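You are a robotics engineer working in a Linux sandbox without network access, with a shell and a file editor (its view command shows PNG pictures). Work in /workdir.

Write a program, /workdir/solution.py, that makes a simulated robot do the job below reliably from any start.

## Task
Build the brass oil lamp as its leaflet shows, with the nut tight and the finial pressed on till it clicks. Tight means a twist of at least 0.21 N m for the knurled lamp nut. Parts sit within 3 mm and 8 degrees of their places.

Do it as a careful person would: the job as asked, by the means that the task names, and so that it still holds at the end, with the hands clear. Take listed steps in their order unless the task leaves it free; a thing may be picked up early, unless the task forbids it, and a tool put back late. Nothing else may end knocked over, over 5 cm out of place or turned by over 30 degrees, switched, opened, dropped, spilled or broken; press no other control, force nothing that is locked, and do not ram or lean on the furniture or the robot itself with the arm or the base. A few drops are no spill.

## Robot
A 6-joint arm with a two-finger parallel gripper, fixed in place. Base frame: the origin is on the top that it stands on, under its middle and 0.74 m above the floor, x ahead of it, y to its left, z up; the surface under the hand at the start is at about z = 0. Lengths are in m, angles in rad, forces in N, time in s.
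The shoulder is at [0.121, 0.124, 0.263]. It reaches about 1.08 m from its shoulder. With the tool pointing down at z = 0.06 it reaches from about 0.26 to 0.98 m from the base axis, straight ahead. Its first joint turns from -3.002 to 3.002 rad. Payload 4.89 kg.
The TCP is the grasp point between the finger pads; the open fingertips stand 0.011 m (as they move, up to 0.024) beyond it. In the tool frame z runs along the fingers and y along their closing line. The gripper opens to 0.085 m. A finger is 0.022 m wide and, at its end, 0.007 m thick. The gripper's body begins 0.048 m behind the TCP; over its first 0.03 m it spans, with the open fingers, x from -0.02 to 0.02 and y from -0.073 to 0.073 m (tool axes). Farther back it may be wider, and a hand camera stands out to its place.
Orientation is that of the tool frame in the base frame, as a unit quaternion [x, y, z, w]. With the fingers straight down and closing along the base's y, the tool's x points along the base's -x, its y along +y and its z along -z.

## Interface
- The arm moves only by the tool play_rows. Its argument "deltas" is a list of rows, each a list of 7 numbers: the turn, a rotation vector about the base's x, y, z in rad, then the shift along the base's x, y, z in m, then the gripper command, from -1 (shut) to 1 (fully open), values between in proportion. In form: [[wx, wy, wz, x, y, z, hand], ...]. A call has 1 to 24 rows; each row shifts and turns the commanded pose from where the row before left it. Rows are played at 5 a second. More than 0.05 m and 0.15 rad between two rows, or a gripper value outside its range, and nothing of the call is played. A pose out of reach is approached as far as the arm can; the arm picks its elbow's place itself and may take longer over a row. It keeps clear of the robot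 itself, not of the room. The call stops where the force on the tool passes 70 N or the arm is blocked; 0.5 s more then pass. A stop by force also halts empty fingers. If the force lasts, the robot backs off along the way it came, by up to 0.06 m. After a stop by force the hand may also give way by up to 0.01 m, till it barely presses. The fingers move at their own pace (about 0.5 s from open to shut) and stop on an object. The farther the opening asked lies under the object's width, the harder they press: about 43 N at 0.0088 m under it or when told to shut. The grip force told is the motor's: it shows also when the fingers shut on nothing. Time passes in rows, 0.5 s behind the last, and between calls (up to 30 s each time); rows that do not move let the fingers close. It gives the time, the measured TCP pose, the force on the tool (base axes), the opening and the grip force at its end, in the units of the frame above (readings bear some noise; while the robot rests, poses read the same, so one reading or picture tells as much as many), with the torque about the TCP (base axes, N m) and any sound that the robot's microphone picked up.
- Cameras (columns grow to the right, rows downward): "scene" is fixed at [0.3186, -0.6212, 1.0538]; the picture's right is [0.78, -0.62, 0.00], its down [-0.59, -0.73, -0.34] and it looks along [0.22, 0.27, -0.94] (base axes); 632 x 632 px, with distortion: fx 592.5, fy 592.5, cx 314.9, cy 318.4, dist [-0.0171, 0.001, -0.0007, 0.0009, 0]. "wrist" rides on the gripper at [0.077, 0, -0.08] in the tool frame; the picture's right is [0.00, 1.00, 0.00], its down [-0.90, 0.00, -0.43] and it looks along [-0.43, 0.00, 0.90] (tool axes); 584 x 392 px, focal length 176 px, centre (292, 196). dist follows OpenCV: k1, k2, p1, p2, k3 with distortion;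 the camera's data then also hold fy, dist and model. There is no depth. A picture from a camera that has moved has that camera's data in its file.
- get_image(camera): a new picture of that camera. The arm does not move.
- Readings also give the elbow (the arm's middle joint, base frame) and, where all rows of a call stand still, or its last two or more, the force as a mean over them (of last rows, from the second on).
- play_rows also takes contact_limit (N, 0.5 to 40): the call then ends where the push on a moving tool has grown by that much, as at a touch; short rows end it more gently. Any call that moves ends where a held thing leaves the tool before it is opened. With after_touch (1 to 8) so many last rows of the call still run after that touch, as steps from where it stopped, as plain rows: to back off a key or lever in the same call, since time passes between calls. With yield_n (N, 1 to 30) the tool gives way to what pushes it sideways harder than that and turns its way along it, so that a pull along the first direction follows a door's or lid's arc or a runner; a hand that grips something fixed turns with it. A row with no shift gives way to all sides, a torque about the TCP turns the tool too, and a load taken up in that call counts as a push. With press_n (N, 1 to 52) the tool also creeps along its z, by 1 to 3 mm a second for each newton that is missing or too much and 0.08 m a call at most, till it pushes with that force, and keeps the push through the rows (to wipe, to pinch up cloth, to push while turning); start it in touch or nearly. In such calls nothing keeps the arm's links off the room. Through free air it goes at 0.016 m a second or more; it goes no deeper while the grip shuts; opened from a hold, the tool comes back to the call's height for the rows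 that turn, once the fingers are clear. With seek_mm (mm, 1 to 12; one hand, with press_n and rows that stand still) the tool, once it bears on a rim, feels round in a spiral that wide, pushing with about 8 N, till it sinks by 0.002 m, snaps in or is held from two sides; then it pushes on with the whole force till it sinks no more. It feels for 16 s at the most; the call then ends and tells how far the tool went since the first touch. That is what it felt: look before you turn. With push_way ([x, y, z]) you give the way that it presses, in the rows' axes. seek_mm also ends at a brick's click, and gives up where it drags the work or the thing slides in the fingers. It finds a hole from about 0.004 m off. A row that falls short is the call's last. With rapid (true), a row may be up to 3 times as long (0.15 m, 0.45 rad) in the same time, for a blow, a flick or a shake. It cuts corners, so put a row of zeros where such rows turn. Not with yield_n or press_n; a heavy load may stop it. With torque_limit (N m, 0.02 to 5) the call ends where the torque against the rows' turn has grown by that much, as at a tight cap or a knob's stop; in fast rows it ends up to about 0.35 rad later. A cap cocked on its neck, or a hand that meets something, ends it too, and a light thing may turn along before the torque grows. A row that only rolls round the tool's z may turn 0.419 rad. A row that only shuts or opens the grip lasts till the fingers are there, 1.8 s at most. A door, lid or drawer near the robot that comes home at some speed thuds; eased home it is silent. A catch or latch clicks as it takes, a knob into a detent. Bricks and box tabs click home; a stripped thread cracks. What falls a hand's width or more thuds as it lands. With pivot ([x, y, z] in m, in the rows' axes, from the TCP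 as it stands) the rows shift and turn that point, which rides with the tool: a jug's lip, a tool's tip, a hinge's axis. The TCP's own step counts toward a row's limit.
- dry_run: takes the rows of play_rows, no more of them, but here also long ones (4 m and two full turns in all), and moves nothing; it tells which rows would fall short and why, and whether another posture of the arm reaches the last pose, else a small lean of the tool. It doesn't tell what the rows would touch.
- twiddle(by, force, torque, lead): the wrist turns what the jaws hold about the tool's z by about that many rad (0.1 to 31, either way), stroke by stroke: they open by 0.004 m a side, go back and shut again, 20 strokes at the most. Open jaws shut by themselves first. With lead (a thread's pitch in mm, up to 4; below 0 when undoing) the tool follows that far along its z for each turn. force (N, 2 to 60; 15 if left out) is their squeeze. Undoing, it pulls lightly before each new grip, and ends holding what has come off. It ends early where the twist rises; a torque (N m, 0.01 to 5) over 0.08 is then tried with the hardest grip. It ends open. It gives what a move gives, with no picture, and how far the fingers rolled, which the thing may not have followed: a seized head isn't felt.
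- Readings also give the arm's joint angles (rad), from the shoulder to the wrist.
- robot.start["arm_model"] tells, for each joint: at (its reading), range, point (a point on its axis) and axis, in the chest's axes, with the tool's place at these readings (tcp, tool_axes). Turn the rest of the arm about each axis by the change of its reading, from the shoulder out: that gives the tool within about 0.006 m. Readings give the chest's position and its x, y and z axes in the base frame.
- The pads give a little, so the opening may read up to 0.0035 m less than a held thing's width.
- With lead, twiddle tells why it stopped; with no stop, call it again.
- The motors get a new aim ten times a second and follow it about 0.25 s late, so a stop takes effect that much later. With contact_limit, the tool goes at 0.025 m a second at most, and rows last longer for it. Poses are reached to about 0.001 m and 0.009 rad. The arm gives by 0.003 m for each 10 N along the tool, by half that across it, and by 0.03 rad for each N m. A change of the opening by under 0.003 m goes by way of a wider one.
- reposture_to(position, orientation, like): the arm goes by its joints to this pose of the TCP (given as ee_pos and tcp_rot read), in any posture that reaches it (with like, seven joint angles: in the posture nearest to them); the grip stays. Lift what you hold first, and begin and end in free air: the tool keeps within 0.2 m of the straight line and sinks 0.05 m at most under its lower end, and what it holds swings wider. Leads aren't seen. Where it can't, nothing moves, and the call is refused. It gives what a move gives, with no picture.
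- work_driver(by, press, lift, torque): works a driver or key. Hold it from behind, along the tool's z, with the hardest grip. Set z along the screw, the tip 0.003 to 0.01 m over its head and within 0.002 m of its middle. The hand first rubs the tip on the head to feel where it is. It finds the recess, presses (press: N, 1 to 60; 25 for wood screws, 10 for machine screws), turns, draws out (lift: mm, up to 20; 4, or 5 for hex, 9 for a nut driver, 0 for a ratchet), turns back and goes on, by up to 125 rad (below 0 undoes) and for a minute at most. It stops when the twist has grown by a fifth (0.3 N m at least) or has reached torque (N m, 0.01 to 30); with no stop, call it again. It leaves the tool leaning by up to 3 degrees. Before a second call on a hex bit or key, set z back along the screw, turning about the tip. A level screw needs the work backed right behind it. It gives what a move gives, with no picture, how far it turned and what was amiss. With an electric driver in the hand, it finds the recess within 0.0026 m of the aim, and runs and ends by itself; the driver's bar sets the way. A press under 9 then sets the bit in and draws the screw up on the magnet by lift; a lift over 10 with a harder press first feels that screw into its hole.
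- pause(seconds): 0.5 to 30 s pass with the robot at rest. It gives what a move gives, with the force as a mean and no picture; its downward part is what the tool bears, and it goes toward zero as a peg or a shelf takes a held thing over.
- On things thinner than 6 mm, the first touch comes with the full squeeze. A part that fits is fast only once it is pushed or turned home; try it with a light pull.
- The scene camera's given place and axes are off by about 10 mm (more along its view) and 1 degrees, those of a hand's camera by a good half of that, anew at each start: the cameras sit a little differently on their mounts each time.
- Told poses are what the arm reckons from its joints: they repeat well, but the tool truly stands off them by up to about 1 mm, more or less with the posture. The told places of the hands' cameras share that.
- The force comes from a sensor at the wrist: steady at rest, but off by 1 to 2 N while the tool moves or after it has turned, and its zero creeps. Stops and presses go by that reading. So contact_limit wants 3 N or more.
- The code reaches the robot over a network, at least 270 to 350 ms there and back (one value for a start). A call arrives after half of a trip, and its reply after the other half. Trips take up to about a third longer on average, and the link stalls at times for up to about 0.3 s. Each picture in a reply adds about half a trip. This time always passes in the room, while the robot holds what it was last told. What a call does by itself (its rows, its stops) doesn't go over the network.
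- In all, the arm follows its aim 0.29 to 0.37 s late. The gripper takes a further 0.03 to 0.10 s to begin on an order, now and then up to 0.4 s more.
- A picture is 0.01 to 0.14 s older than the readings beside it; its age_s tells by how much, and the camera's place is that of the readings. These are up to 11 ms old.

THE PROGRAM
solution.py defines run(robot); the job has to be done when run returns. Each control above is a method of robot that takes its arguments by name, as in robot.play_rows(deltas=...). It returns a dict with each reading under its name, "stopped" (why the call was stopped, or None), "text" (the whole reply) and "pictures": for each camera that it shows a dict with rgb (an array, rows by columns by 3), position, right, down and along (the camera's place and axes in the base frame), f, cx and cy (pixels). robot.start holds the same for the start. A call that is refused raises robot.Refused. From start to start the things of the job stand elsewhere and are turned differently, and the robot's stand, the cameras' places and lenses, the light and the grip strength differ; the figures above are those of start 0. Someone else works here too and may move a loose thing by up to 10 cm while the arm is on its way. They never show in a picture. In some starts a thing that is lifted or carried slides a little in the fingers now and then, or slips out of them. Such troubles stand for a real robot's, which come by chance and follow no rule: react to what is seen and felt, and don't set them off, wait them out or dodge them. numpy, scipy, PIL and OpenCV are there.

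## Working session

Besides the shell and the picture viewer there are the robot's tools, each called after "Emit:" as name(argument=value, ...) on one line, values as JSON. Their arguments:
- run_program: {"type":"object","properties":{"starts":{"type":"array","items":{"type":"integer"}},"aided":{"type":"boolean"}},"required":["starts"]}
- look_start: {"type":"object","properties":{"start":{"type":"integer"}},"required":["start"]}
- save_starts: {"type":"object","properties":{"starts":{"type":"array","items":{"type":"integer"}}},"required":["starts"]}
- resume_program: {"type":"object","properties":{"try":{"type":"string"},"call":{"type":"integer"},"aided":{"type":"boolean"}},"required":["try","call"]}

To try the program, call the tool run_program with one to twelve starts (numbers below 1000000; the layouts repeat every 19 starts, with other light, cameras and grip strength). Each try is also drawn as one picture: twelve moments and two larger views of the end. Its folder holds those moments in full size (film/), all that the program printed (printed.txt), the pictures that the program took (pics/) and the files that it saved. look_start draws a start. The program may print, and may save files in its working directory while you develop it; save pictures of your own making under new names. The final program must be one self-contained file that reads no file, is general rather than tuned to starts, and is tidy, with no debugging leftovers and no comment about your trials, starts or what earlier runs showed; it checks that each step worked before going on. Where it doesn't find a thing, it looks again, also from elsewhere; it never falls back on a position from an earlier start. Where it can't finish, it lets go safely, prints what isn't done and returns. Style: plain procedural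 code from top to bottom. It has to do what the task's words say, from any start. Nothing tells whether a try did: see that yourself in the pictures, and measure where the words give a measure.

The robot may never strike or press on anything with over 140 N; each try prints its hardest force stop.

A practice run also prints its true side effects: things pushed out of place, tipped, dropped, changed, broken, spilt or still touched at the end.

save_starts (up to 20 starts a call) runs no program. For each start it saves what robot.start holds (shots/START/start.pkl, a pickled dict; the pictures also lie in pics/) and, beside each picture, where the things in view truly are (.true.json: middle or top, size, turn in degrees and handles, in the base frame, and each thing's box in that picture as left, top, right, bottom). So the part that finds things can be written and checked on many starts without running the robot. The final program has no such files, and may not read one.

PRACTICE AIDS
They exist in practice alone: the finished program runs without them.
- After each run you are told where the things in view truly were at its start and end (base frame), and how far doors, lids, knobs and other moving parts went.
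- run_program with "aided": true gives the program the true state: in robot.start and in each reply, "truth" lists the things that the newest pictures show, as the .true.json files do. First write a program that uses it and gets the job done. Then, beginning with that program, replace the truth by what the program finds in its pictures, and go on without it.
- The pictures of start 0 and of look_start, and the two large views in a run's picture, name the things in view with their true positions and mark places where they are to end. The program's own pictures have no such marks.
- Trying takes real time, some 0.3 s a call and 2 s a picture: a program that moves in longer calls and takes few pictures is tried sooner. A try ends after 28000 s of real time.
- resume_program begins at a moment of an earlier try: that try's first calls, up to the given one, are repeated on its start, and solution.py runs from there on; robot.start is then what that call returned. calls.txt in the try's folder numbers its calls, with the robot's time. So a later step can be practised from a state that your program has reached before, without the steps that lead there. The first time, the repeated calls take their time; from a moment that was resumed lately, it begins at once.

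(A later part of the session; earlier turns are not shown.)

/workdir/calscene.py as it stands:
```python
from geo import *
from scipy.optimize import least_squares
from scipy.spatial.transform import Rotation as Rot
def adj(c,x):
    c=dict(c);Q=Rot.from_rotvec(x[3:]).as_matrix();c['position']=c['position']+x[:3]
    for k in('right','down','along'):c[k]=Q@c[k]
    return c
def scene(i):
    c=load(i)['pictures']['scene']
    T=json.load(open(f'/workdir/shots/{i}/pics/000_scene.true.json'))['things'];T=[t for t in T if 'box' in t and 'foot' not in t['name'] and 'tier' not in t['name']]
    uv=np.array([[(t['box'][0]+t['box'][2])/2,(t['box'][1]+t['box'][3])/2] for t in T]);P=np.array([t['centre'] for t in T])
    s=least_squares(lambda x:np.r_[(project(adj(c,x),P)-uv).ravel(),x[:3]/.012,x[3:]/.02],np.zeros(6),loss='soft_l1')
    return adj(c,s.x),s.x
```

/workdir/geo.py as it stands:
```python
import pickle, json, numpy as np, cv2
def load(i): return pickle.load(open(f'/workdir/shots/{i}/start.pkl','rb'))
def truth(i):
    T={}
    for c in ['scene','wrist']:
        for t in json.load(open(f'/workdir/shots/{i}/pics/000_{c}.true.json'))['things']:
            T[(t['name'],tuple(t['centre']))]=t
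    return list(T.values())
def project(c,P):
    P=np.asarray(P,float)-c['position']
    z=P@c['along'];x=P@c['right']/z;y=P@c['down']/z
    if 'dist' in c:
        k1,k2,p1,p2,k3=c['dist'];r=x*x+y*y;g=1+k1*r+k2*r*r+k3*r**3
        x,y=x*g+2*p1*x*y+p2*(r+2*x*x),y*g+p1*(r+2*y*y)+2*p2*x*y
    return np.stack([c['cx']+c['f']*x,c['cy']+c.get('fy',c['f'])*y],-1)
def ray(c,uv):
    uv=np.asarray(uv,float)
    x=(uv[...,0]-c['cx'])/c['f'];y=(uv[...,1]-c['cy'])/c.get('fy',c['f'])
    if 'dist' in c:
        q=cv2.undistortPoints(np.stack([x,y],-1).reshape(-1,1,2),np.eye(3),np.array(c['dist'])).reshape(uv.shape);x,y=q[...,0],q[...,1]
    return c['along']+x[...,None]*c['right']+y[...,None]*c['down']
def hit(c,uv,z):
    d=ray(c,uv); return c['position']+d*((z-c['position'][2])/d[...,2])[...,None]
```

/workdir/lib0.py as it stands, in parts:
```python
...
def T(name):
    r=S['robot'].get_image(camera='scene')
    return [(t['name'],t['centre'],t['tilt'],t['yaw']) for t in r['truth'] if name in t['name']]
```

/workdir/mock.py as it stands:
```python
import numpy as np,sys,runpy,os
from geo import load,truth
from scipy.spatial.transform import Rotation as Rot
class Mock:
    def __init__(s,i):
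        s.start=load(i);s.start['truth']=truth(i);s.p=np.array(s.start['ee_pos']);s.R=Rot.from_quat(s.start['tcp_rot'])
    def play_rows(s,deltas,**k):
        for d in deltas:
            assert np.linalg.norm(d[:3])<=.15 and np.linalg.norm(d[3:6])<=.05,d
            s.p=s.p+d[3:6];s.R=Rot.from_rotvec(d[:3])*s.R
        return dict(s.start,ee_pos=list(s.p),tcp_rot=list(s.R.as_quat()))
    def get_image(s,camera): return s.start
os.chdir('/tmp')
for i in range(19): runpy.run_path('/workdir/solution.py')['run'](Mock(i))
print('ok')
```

```bash
cd /workdir
cat > vtest.py <<'E'
import pickle,numpy as np,cv2
from scipy.spatial.transform import Rotation as Rot
from scipy.optimize import least_squares
np.set_printoptions(precision=2,suppress=True,linewidth=160)
SH=dict(collar=[(24,0),(24,8),(12,14)],lbal=[(12,0),(17,5),(19.3,11),(20,16),(19.3,21),(17,26),(12,32)],sbal=[(12,0),(13.5,8),(14,12),(12,24)],
red=[(11,0),(15,4),(16,8.5),(15,13),(10,17)],green=[(11,0),(15,4),(16,8.5),(15,13),(10,17)],blue=[(21,0),(21,8),(8,16)],nut=[(15,2),(15,12)],cup=[(11,0),(17,19),(17.5,28)],
ltier=[(74,0),(74,3)],stier=[(52,0),(52,3)],foot=[(61,0),(61,10),(30,23)],finial=[(7,0),(11,18),(2,34)])
TI=dict(red=(0,1),green=(1,0),blue=(2,0))
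def mk(pic):
    return dict(rgb=cv2.GaussianBlur(pic['rgb'].astype(np.float32),(0,0),.5),c=np.array(pic['position']),R=Rot.from_matrix(np.stack([pic['right'],pic['down'],pic['along']],1)).as_matrix(),f=pic['f'],o=np.array([pic['cx'],pic['cy']])-.5)
def proj(v,P,m):
    Q=((P-v['c'])@v['R']-m[:3])@Rot.from_rotvec(m[3:6]).as_matrix()
    return Q[...,:2]/Q[...,2:]*v['f']*(1+m[6])+v['o']
A=np.linspace(0,2*np.pi,120,endpoint=False);K=np.linspace(0,2*np.pi,36,endpoint=False);N=np.stack([np.cos(K),np.sin(K)],1)
def pts(sh): return np.concatenate([np.stack([r*np.cos(A),r*np.sin(A),z+0*A],1) for r,z in sh])/1000
def edges(v,uv,name,reach,mode):
    t=np.arange(-reach-3,reach+3.01,.25);S=(uv[:,None]+t[None,:,None]*N[:,None]).astype(np.float32)
    C=cv2.remap(v['rgb'],S[...,0],S[...,1],cv2.INTER_LINEAR);a,b=TI.get(name,(1,2))
    s=np.log((C[...,a]+8)/(C[...,b]+8));g=s[:,:-8]-s[:,8:];tt=t[4:-4];g=g*(abs(tt)<=reach);k=g.argmax(1);st=g.max(1);e=tt[k]
    if mode==0: w=np.maximum(g-.5*st[:,None],0)*(abs(tt-e[:,None])<2)
    else:
        if mode==1: G=np.linalg.norm(C[:,:-4]-C[:,4:],axis=2)[:,2:-2]
        if mode==2: L=np.log(C+15);G=np.linalg.norm(L[:,:-4]-L[:,4:],axis=2)[:,2:-2]
        if mode==3: L=C[...,a]-1.2*C[...,b];G=(L[:,:-4]-L[:,4:])[:,2:-2]
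        if mode==4: L=np.sqrt(C+5);L=L[...,a]-L[...,b];G=(L[:,:-4]-L[:,4:])[:,2:-2]
        G=G*(abs(tt-e[:,None])<1.6);w=np.maximum(G-.6*G.max(1,keepdims=True),0)
    e=(w*tt).sum(1)/(w.sum(1)+1e-9)
    ok=(st>.15)&(uv[:,1]<232)&(uv[:,1]>4)&(uv[:,0]>4)&(uv[:,0]<580)
    return e,ok
def bundle(V,parts,mode,shape=False,maxd=.3):
    SH_={k:np.array(v,float) for k,v in SH.items()}
    names=sorted({n for n,_ in parts});xy=np.array([p[:2] for _,p in parts]);m=np.zeros(9);dv=np.zeros((len(V),3))
    for reach in (10,6,3,2,2,2):
        O=[]
        for i,v in enumerate(V):
            for j,(n,_) in enumerate(parts):
                b=np.r_[xy[j],0]
                if np.linalg.norm(b-v['c'])>maxd or (b-v['c'])@v['R'][:,2]<.06: continue
                P=pts(SH_[n]);uv=proj(v,P+b+dv[i],m);k=(uv@N.T).argmax(0);e,ok=edges(v,uv[k],n,reach,mode)
                if ok.sum()>20: O.append((i,j,k[ok],N[ok],((uv[k]*N).sum(1)+e)[ok]))
        sv=np.concatenate([SH_[n].ravel() for n in names]) if shape and reach<4 else np.zeros(0);s0=np.concatenate([np.array(SH[n],float).ravel() for n in names])[:len(sv)]
        def un(x):
            m=x[:9];xy=x[9:9+2*len(parts)].reshape(-1,2);dv=x[9+2*len(parts):][:3*len(V)].reshape(-1,3);s=x[9+2*len(parts)+3*len(V):];S=dict(SH_);k=0
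            if len(s):
                for n in names: S[n]=s[k:k+S[n].size].reshape(-1,2);k+=S[n].size
            return m,xy,dv,s,S
        def res(x,prior=True):
            m,xy,dv,s,S=un(x);PP={n:pts(S[n]) for n in names}
            r=[(proj(V[i],PP[parts[j][0]][k]+np.r_[xy[j],0]+dv[i],m)*n).sum(1)+m[7]-d for i,j,k,n,d in O]
            if not prior: return r
            return np.concatenate(r+[dv.ravel()/.0005*.5,m[:3]/.05,m[3:6]/.1,m[6:]/[.01,1,1],(s-s0)/2])
        x=least_squares(res,np.r_[m,xy.ravel(),dv.ravel(),sv],loss='soft_l1',f_scale=.3,x_scale='jac',max_nfev=8).x
        m,xy,dv,s,SH_=un(x)
    r=res(x,False)
    print('mode',mode,'m',m[:3]*1000,np.degrees(m[3:6]),'f',round(m[6],4),'bias',round(m[7],2),'mad',np.median(abs(np.concatenate(r))).round(3),'dv',dv.std(0)*1000)
    return m,xy,dv,SH_,O,r
if __name__=='__main__':
    L=pickle.load(open('runs/004_start0/log.pkl','rb'));V=[mk(l['pic']) for l in L if 'rod' not in l['name']]
    parts=list(dict(green=(0.365,-0.245),blue=(0.543,-0.163),nut=(0.661,-0.087),collar=(0.591,-0.046),red=(0.729,-0.162),sbal=(0.792,-0.222),lbal=(0.85,-0.374),finial=(0.929,-0.446),cup=(0.489,-0.37),ltier=(0.435,-0.095),stier=(0.517,0.095),foot=(.617,-.26)).items())
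    parts+=[('cup',p) for p in [(0.808,-0.295),(0.613,-0.413),(0.751,-0.45),(0.637,-0.141),(0.746,-0.367)]]
    for mode in (0,1,2,4):
        m,xy,dv,S,O,r=bundle(V,parts,mode,True,.25)
        print(((xy-[p for _,p in parts])*1000).round(1).tolist())
        if mode in(2,4):
            for n in S: print(n,S[n].round(1).tolist())
E
time python3 vtest.py
```

```text
mode 0 m [ 0.05 -1.22 -1.29] [ 0.48 -0.11 -0.35] f -0.009 bias -0.71 mad 0.333 dv [0.67 0.48 1.27]
[[3.4, -1.9], [1.6, -0.4], [1.1, -1.0], [2.4, 0.5], [1.8, -1.1], [1.3, 0.0], [3.7, -0.9], [2.4, -0.1], [2.0, -0.7], [3.4, -0.2], [2.5, -0.1], [5.7, -1.4], [2.2, -0.0], [0.0, -0.0], [3.5, 2.0], [1.8, 0.5], [53.3, -34.1]]
mode 1 m [-0.03 -1.13 -1.68] [ 0.55 -0.05 -0.21] f -0.0093 bias -0.67 mad 0.456 dv [6.42 0.43 1.65]
[[2.8, -1.0], [1.7, -0.2], [1.1, -1.0], [2.6, 0.6], [1.7, -0.7], [1.8, -0.4], [2.9, -0.6], [1.9, 0.3], [1.9, -0.6], [28.2, 0.5], [4.5, 0.1], [3.0, -0.6], [-5.8, 0.1], [-0.0, 0.0], [0.5, 1.2], [1.9, 0.1], [-31.4, -16.5]]
mode 2 m [ 0.08 -1.2  -1.61] [ 0.55 -0.1  -0.32] f -0.0089 bias -0.79 mad 0.419 dv [0.69 0.5  1.39]
[[2.7, -1.1], [2.2, -0.7], [0.8, -0.7], [2.9, 0.5], [2.2, -1.0], [1.8, -0.1], [3.4, -0.7], [1.3, 0.8], [2.6, -1.0], [3.3, -0.3], [3.6, -0.3], [2.4, 0.2], [2.8, -0.2], [0.0, 0.0], [1.4, 1.0], [2.1, 0.3], [-13.2, -11.7]]
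collar [[23.6, -0.1], [24.7, 7.9], [12.5, 14.5]]
lbal [[12.0, -0.0], [16.5, 5.2], [19.8, 10.9], [19.9, 16.2], [19.3, 21.6], [17.1, 26.0], [12.0, 32.0]]
sbal [[12.0, 0.2], [13.5, 8.0], [14.2, 12.0], [12.3, 24.1]]
red [[12.8, -0.6], [15.2, 3.3], [16.4, 9.2], [15.0, 12.9], [14.5, 15.8]]
green [[6.6, -103.0], [14.9, 3.1], [16.2, 8.0], [15.3, 14.2], [12.1, 17.8]]
blue [[21.0, -0.3], [21.3, 7.5], [7.2, 15.4]]
nut [[12.5, 2.9], [15.0, 12.8]]
cup [[11.5, 0.8], [17.4, 19.8], [17.0, 28.0]]
ltier [[74.0, 0.0], [74.1, 3.6]]
stier [[52.4, 2.2], [52.2, 4.2]]
foot [[60.9, -0.7], [61.3, 10.0], [30.1, 24.8]]
finial [[8.0, -2.7], [11.7, 16.7], [3.0, 34.9]]
mode 4 m [-0.04 -1.26 -1.35] [ 0.61 -0.06 -0.27] f -0.0095 bias -0.81 mad 0.551 dv [0.5  0.41 1.1 ]
[[2.1, -0.4], [1.6, -0.4], [0.9, -1.1], [2.4, 0.5], [1.4, -0.7], [1.6, -0.3], [3.4, -0.8], [0.8, 0.6], [1.4, -0.2], [-1.3, 0.2], [2.7, 0.1], [2.1, 0.0], [0.3, 0.5], [-0.0, -0.0], [0.1, 0.0], [1.0, 0.5], [45.4, 2.1]]
collar [[23.7, 0.3], [24.5, 7.9], [12.4, 14.2]]
lbal [[12.0, -0.0], [11.6, 8.3], [19.9, 10.5], [20.0, 14.9], [19.2, 20.6], [16.0, 24.9], [12.0, 32.0]]
sbal [[12.2, 0.0], [14.0, 7.9], [14.3, 12.0], [12.4, 23.9]]
red [[11.7, -0.4], [15.2, 3.6], [16.5, 10.1], [15.3, 13.7], [12.9, 18.2]]
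green [[10.4, 0.7], [14.3, 4.6], [15.4, 8.7], [15.2, 14.9], [9.9, 16.9]]
blue [[20.8, 0.1], [21.1, 7.9], [6.2, 15.1]]
nut [[13.2, 3.2], [15.1, 12.4]]
cup [[10.7, 0.2], [17.2, 18.4], [17.5, 27.9]]
ltier [[74.0, 0.0], [74.0, 3.0]]
stier [[52.0, 0.0], [52.8, 4.5]]
foot [[61.1, -0.3], [61.2, 9.7], [30.1, 23.0]]
finial [[8.1, -1.1], [11.7, 18.8], [5.1, 36.0]]
real	0m50.382s
user	0m50.142s
sys	0m0.617s
```

```bash
cd /workdir; cat > vt2.py <<'E'
from vtest import *
from PIL import Image
def gn(res,x,it=6,c=.4,nprior=0):
    for _ in range(it):
        r=res(x);J=np.stack([(res(x+e)-r)/1e-6 for e in np.eye(len(x))*1e-6],1)
        w=1/(1+(r/c)**2);w[len(r)-nprior:]=1
        for _ in range(4):
            d=np.linalg.solve(J.T@(J*w[:,None])+1e-9*np.eye(len(x)),-J.T@(w*r));w=1/(1+((r+J@d)/c)**2);w[len(r)-nprior:]=1
        x=x+d
    return x
L=pickle.load(open('runs/004_start0/log.pkl','rb'))
sift=cv2.SIFT_create(contrastThreshold=.02)
V=[mk(l['pic']) for l in L]
H=dict(green=(0.365,-0.245,.017),blue=(0.543,-0.163,.015),nut=(0.661,-0.087,.013),collar=(0.591,-0.046,.014),red=(0.729,-0.162,.017),sbal=(0.792,-0.222,.024),lbal=(0.85,-0.374,.032),ltier=(0.435,-0.095,.016),stier=(0.517,0.095,.016))
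def hole(v,P,m):
    g=np.arange(-32,33)*.00025;X,Y=np.meshgrid(g,g);P=np.array(P)
    for it in range(4):
        uv=proj(v,P+np.stack([X,Y,0*X],-1),m).astype(np.float32);I=cv2.remap(v['rgb'],uv[...,0],uv[...,1],1).max(2)
        r=np.hypot(X,Y);hi=np.median(I[(r>.006)&(r<.008)]);lo=np.percentile(I[r<.006],15)
        w=np.clip((hi-I)/(hi-lo)*2-.5,0,1)*(r<(.008 if it<2 else .0065))
        P=P+[(w*X).sum()/w.sum(),(w*Y).sum()/w.sum(),0]
    return proj(v,P,m),np.sqrt(w.sum()/np.pi)*.25,lo/hi
m=np.zeros(9);names=list(H);Ps=np.array([H[n] for n in names])
for rep in range(3):
    O=[]
    for i,v in enumerate(V):
        for j,P in enumerate(Ps):
            d=P-v['c'];D=np.linalg.norm(d)
            if D>.36 or d@v['R'][:,2]<.05 or -d[2]/D<.55: continue
            uv=proj(v,P,m)
            if not(15<uv[0]<570 and 15<uv[1]<225): continue
            uv,r,q=hole(v,P,m)
            if 3.3<r<5.2 and q<.5: O.append((i,j,uv,r))
    for free in (0,1):
        def res(x):
            mm=x[:9];P=x[9:36].reshape(9,3);dv=x[36:].reshape(-1,3)
            return np.concatenate([proj(V[i],P[j]+dv[i],mm)-uv for i,j,uv,r in O]+[dv.ravel()/.0003*.1,mm[6:]*[1e4 if not free else .1,1,1],(P[:,2]-[H[n][2] for n in names])/.001*.1])
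        x=gn(res,np.r_[m,Ps.ravel(),np.zeros(3*len(V))],4,.3,3*len(V)+12);r=res(x)[:2*len(O)]
        if rep==2: print(len(O),x[:3]*1000,np.degrees(x[3:6]),x[6],'mad',np.median(abs(r)),'dv',x[36:].reshape(-1,3).std(0)*1000);print((x[9:36].reshape(9,3)*1000).round(1).tolist())
        if not free: m=x[:9];Ps=x[9:36].reshape(9,3)
print([(names[j],round(np.median([o[3] for o in O if o[1]==j]),2)) for j in range(9)])
pickle.dump((m,dict(zip(names,Ps))),open('/tmp/cal4.pkl','wb'))
ims=[]
for l,v in zip(L,V):
    n=l['name'].split('_')[0]
    if n not in H: continue
    b=np.r_[Ps[names.index(n)][:2],0];uv=proj(v,pts(SH[n])+b,m);k=(uv@N.T).argmax(0);c=uv.mean(0);h=np.ptp(uv,axis=0).max()*.6;s=150/h
    M=np.array([[s,0,150-s*c[0]],[0,s,150-s*c[1]]]);im=cv2.warpAffine(l['pic']['rgb'],M,(300,300),flags=cv2.INTER_CUBIC)
    e,ok=edges(v,uv[k],n,3,0)
    for p,q in zip(uv[k],uv[k]+e[:,None]*N):
        cv2.circle(im,tuple((M@np.r_[p,1]).round().astype(int)),1,(255,255,255),-1);cv2.circle(im,tuple((M@np.r_[q,1]).round().astype(int)),1,(0,255,255),-1)
    ims.append(im)
ims=ims[:18]
Image.fromarray(np.vstack([np.hstack(ims[k:k+6]) for k in range(0,len(ims),6)])).save('v/a.png')
E
time python3 vt2.py
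```

```text
31 [-0.48 -2.08 -4.14] [ 0.47 -0.33 -0.55] -1.0737868521518255e-09 mad 0.003974837796718589 dv [0.06 0.05 0.05]
[[368.3, -247.4, 18.0], [544.1, -164.5, 13.4], [661.1, -89.1, 13.4], [592.7, -46.7, 14.3], [730.0, -163.5, 17.2], [793.4, -223.3, 24.4], [851.7, -375.4, 31.7], [436.5, -96.4, 16.7], [518.6, 93.8, 16.7]]
31 [-0.48 -2.09 -4.11] [ 0.46 -0.33 -0.55] -0.0002975091237355879 mad 0.003911589130751736 dv [0.06 0.05 0.05]
[[368.3, -247.4, 18.0], [544.1, -164.5, 13.4], [661.1, -89.1, 13.4], [592.7, -46.7, 14.3], [730.0, -163.5, 17.2], [793.4, -223.3, 24.4], [851.7, -375.4, 31.7], [436.5, -96.4, 16.7], [518.6, 93.8, 16.7]]
[('green', np.float32(4.22)), ('blue', np.float32(4.11)), ('nut', np.float32(3.83)), ('collar', np.float32(4.01)), ('red', np.float32(4.17)), ('sbal', np.float32(3.94)), ('lbal', np.float32(4.16)), ('ltier', np.float32(4.03)), ('stier', np.float32(4.04))]
real	0m4.694s
user	0m6.001s
sys	0m0.228s
```

View /workdir/v/a.png

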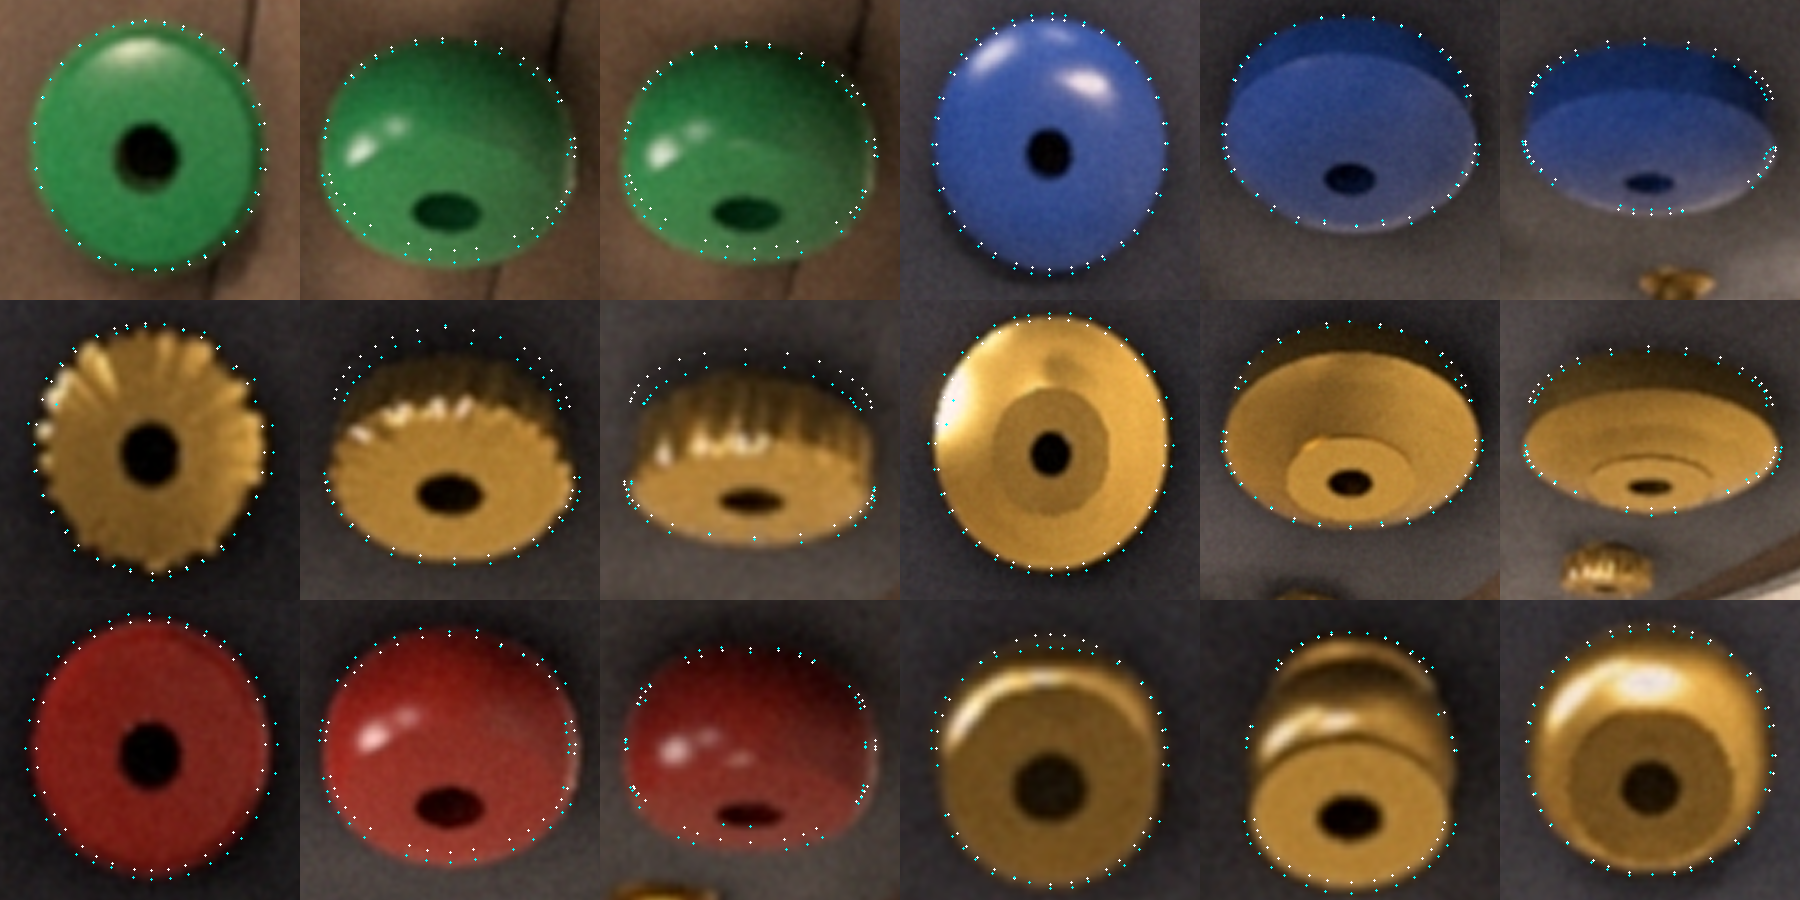

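```bash
cd /workdir; ls -la; cat lib0.py kin.py exp6.py mock.py geo.py
```

```text
total 104
drwxr-xr-x  8 agent agent 4096 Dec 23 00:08 .
drwxr-xr-x 22 root  root  4096 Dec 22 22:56 ..
-rw-r--r--  1 agent agent  757 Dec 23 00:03 calscene.py
-rw-r--r--  1 agent agent 1230 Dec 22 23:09 exp1.py
-rw-r--r--  1 agent agent  592 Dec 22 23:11 exp2.py
-rw-r--r--  1 agent agent 1335 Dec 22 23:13 exp3.py
-rw-r--r--  1 agent agent 2064 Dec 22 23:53 exp4.py
-rw-r--r--  1 agent agent 1778 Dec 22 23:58 exp5.py
-rw-r--r--  1 agent agent 1777 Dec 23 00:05 exp6.py
-rw-r--r--  1 agent agent 1107 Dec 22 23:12 geo.py
-rw-r--r--  1 agent agent    0 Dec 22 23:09 head.py
-rw-r--r--  1 agent agent 1829 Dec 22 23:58 kin.py
-rw-r--r--  1 agent agent 2715 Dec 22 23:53 lib0.py
-rw-r--r--  1 agent agent  684 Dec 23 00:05 mock.py
drwxr-xr-x  2 agent agent 4096 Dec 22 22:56 pics
drwxr-xr-x 22 agent agent 4096 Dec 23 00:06 runs
drwxr-xr-x 21 agent agent 4096 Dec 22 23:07 shots
-rw-r--r--  1 agent agent  513 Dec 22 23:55 show.py
-rw-r--r--  1 agent agent 6321 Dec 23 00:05 solution.py
drwxr-xr-x  2 agent agent 4096 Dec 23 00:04 src
drwxr-xr-x  3 agent agent 4096 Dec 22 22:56 start0
drwxr-xr-x  2 agent agent 4096 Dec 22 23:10 v
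-rw-r--r--  1 agent agent 3178 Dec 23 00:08 vt2.py
-rw-r--r--  1 agent agent 4753 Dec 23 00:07 vtest.py
import numpy as np, pickle, time, os
from scipy.spatial.transform import Rotation as Rot
S={}
def pose(r): return np.array(r['ee_pos']), Rot.from_quat(r['tcp_rot']).as_matrix()
def orient(yaw, lean=0.0):
    # yaw: azimuth of the side on which the camera stands; lean>0: fingers point toward that side (camera on top)
    x=np.array([np.cos(yaw),np.sin(yaw),0]); z=np.array([0,0,-1.0])
    x,z=x*np.cos(lean)-z*np.sin(lean), z*np.cos(lean)+x*np.sin(lean)
    return np.stack([x,np.cross(z,x),z],1)
def init(robot):
    S['robot']=robot; S['r']=robot.start; S['g']=1.0 if robot.start['grip_width']>0.08 else -1.0; S['log']=[]
def brief(r,tag=''):
    print(tag,'t',r['time'],'p',r['ee_pos'],'F',r['wrist_force'],'T',r['wrist_torque'],'w',r['grip_width'],'ff',r['finger_force'],'stop',r['stopped'], {k:v for k,v in r.items() if k not in ('time','ee_pos','wrist_force','wrist_torque','grip_width','finger_force','stopped','text','pictures','truth','tcp_rot','joint angles','elbow','chest position','chest axes','arm_model',"joints allow a turn about the tool's z of")})
def play(rows,**kw):
    r=S['robot'].play_rows(deltas=[[float(a) for a in x] for x in rows],**kw); S['r']=r; S['g']=rows[-1][6]; return r
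def move(p=None,R=None,g=None,step=0.04,turn=0.13,**kw):
    p0,R0=pose(S['r']); p=p0 if p is None else np.array(p,float); R=R0 if R is None else R
    g=S['g'] if g is None else g
    w=Rot.from_matrix(R@R0.T).as_rotvec(); d=p-p0
    n=int(max(1,np.ceil(np.linalg.norm(d)/step),np.ceil(np.linalg.norm(w)/turn)))
    rows=[list(w/n)+list(d/n)+[g]]*n
    for k in range(0,n,24):
        r=play(rows[k:k+24],**kw)
        if r['stopped']: break
    return r
def grip(g): return play([[0]*6+[g]]*2)
def gw(w): return float(np.clip(w/0.085*2-1,-1,1))
def snap(name,cam='wrist'):
    r=S['robot'].get_image(camera=cam)
    pic=dict(r['pictures'][cam]); 
    S['log'].append(dict(name=name,cam=cam,pic=pic,r={k:v for k,v in S['r'].items() if k!='pictures'},truth=r.get('truth')))
    pickle.dump(S['log'],open('log.pkl','wb'))
    return r
CAM=np.array([0.077,0,-0.08])
def cam_to(c,yaw,lean,safe=0.27):
    R=orient(yaw,lean); p=np.array(c)-R@CAM
    q,_=pose(S['r'])
    if safe:
        move([q[0],q[1],max(safe,q[2])]); move([p[0],p[1],max(safe,p[2])],R)
    r=move(p,R); r=play([[0]*6+[S['g']]])
    return r

def ext(w): return 0.011+np.sqrt(0.0572**2-(w/2-0.0053)**2)-0.0434
def still(n=1,**kw): return play([[0]*6+[S['g']]]*n,**kw)
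def goto(p,R=None,**kw):
    r=move(p,R,**kw)
    return r
def settle(p,R=None):
    move(p,R); still(); return move(p,R)
def T(name):
    r=S['robot'].get_image(camera='scene')
    return [(t['name'],t['centre'],t['tilt'],t['yaw']) for t in r['truth'] if name in t['name']]
import numpy as np
SHOULDER = np.array([0.06, 0.0, 0.263])
UPPER_ARM, FOREARM, WRIST_SIDE, WRIST_OUT, TOOL_LENGTH = 0.425, 0.392, 0.134, 0.1, 0.242
def unit(v): return v/np.linalg.norm(v,axis=-1,keepdims=True)
def attitude(yaw, lean):
    yaw,lean=np.broadcast_arrays(np.asarray(yaw,float),lean)
    side=np.stack([np.cos(yaw),np.sin(yaw),0*yaw],-1); up=np.array([0,0,1.]);c,s=np.cos(lean)[...,None],np.sin(lean)[...,None]
    x=side*c-up*s; z=-up*c-side*s
    return np.stack([x,np.cross(z,x),z],-1)
def ik(p,R):
    z=R[...,2];W=p-TOOL_LENGTH*z-SHOULDER
    q1=np.arctan2(W[...,1],W[...,0])-np.arcsin(np.clip(WRIST_SIDE/np.hypot(W[...,0],W[...,1]),-1,1))
    f=np.stack([np.cos(q1),np.sin(q1),0*q1],-1);n=np.stack([-np.sin(q1),np.cos(q1),0*q1],-1)
    d=unit(np.cross(z,n));V=W-WRIST_OUT*d;a=(V*f).sum(-1);h=V[...,2]
    q3=np.arccos(np.clip((a*a+h*h-UPPER_ARM**2-FOREARM**2)/(2*UPPER_ARM*FOREARM),-1,1))
    q2=np.arctan2(a,h)-np.arctan2(FOREARM*np.sin(q3),UPPER_ARM+FOREARM*np.cos(q3))
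    q4=q2+q3+np.arctan2(d[...,2],(d*f).sum(-1));q5=np.arccos((z*n).sum(-1))
    q6=np.arctan2((R[...,0]*np.cross(d,z)).sum(-1),-(R[...,0]*d).sum(-1))
    E=SHOULDER+UPPER_ARM*(f*np.sin(q2)[...,None]+np.array([0,0,1])*np.cos(q2)[...,None])+0.007*n
    return np.stack([q1,q2,q3,q4,q5,q6],-1),E,V+SHOULDER-0.127*n,V+SHOULDER,W+SHOULDER
def fk(q):
    from scipy.spatial.transform import Rotation as Rot
    q1,q2,q3,q4,q5,q6=q
    f=np.array([np.cos(q1),np.sin(q1),0]);n=np.array([-np.sin(q1),np.cos(q1),0]);up=np.array([0,0,1.])
    ph=q2+q3-q4;d=f*np.cos(ph)-up*np.sin(ph)
    V=SHOULDER+UPPER_ARM*(f*np.sin(q2)+up*np.cos(q2))+FOREARM*(f*np.sin(q2+q3)+up*np.cos(q2+q3))+WRIST_SIDE*n
    z=n*np.cos(q5)+np.cross(n,d)*np.sin(q5);x=-d*np.cos(q6)+np.cross(d,z)*np.sin(q6)
    return V+WRIST_OUT*d+TOOL_LENGTH*z,np.stack([x,np.cross(z,x),z],1)
def attitude_of(R):
    return np.arctan2(R[0,1],-R[1,1]), np.arctan2(-R[2,0],-R[2,2])
def swing(p1,yaw1,lean1):
    p,R=pose(S['r']); yaw0,lean0=attitude_of(R); R1=attitude(yaw1,lean1)
    q0=ik(p,R)[0];q1=ik(p1,R1)[0]
    want=(q1[0]-q0[0])-(q1[5]-q0[5]); dy=want+(yaw1-yaw0-want+np.pi)%(2*np.pi)-np.pi
    def cyl(p): return np.array([np.hypot(p[0]-.06,p[1]),np.arctan2(p[1],p[0]-.06),p[2]])
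    a,b=cyl(p),cyl(p1)
    n=int(np.ceil(max(abs(dy)/.13,(abs(b[1]-a[1])*max(a[0],b[0])+abs(b[0]-a[0])+abs(b[2]-a[2]))/.045,abs(lean1-lean0)/.06,1)));rows=[]
    for t in np.linspace(0,1,n+1)[1:]:
        c=a+(b-a)*t;pp=np.array([.06+c[0]*np.cos(c[1]),c[0]*np.sin(c[1]),c[2]]);RR=attitude(yaw0+dy*t,lean0+(lean1-lean0)*t)
        rows.append(list(Rot.from_matrix(RR@R.T).as_rotvec())+list(pp-p)+[S['g']]);p,R=pp,RR
    rows.append([0]*6+[S['g']])
    for k in range(0,len(rows),24):
        r=play(rows[k:k+24])
        if r['stopped']: print(r['stopped'])
def run(robot):
    init(robot)
    c=robot.start['pictures']['scene']; h=c['position']-c['along']*c['position'][2]/c['along'][2]
    az=np.arctan2(h[1],h[0]-.06)
    p,R=pose(S['r']); move([p[0],p[1],0.40])
    def at(r,a,z,turn,lean,name):
        swing(np.array([.06+r*np.cos(a),r*np.sin(a),z]),a+np.pi+turn,lean); snap(name)
    at(0.5,az,0.40,0,0,'h0')
    foot=[t for t in robot.start['truth'] if 'foot' in t['name']]
    P=np.array([t['centre'] for t in robot.start['truth'] if 'cup' in t['name']]); az=np.arctan2(P[:,1],P[:,0]-.06).mean()
    at(0.45,az+0.25,0.33,0,0,'s0')
    at(0.62,az,0.29,0,0,'s1')
    at(0.82,az+0.03,0.29,0,0,'s2')
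    at(0.8,az+0.05,0.29,-1.57,0,'s3')
    at(0.48,az+0.25,0.31,-1.57,0,'s4')
    at(0.45,az+0.05,0.29,1.3,0,'s5')
    at(0.8,az-0.15,0.27,1.3,0.2,'s6')
    snap('scene','scene')
import numpy as np,sys,runpy,os
from geo import load,truth
from scipy.spatial.transform import Rotation as Rot
class Mock:
    def __init__(s,i):
        s.start=load(i);s.start['truth']=truth(i);s.p=np.array(s.start['ee_pos']);s.R=Rot.from_quat(s.start['tcp_rot'])
    def play_rows(s,deltas,**k):
        for d in deltas:
            assert np.linalg.norm(d[:3])<=.15 and np.linalg.norm(d[3:6])<=.05,d
            s.p=s.p+d[3:6];s.R=Rot.from_rotvec(d[:3])*s.R
        return dict(s.start,ee_pos=list(s.p),tcp_rot=list(s.R.as_quat()))
    def get_image(s,camera): return s.start
os.chdir('/tmp')
for i in range(19): runpy.run_path('/workdir/solution.py')['run'](Mock(i))
print('ok')
import pickle, json, numpy as np, cv2
def load(i): return pickle.load(open(f'/workdir/shots/{i}/start.pkl','rb'))
def truth(i):
    T={}
    for c in ['scene','wrist']:
        for t in json.load(open(f'/workdir/shots/{i}/pics/000_{c}.true.json'))['things']:
            T[(t['name'],tuple(t['centre']))]=t
    return list(T.values())
def project(c,P):
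    P=np.asarray(P,float)-c['position']
    z=P@c['along'];x=P@c['right']/z;y=P@c['down']/z
    if 'dist' in c:
        k1,k2,p1,p2,k3=c['dist'];r=x*x+y*y;g=1+k1*r+k2*r*r+k3*r**3
        x,y=x*g+2*p1*x*y+p2*(r+2*x*x),y*g+p1*(r+2*y*y)+2*p2*x*y
    return np.stack([c['cx']+c['f']*x,c['cy']+c.get('fy',c['f'])*y],-1)
def ray(c,uv):
    uv=np.asarray(uv,float)
    x=(uv[...,0]-c['cx'])/c['f'];y=(uv[...,1]-c['cy'])/c.get('fy',c['f'])
    if 'dist' in c:
        q=cv2.undistortPoints(np.stack([x,y],-1).reshape(-1,1,2),np.eye(3),np.array(c['dist'])).reshape(uv.shape);x,y=q[...,0],q[...,1]
    return c['along']+x[...,None]*c['right']+y[...,None]*c['down']
def hit(c,uv,z):
    d=ray(c,uv); return c['position']+d*((z-c['position'][2])/d[...,2])[...,None]
```

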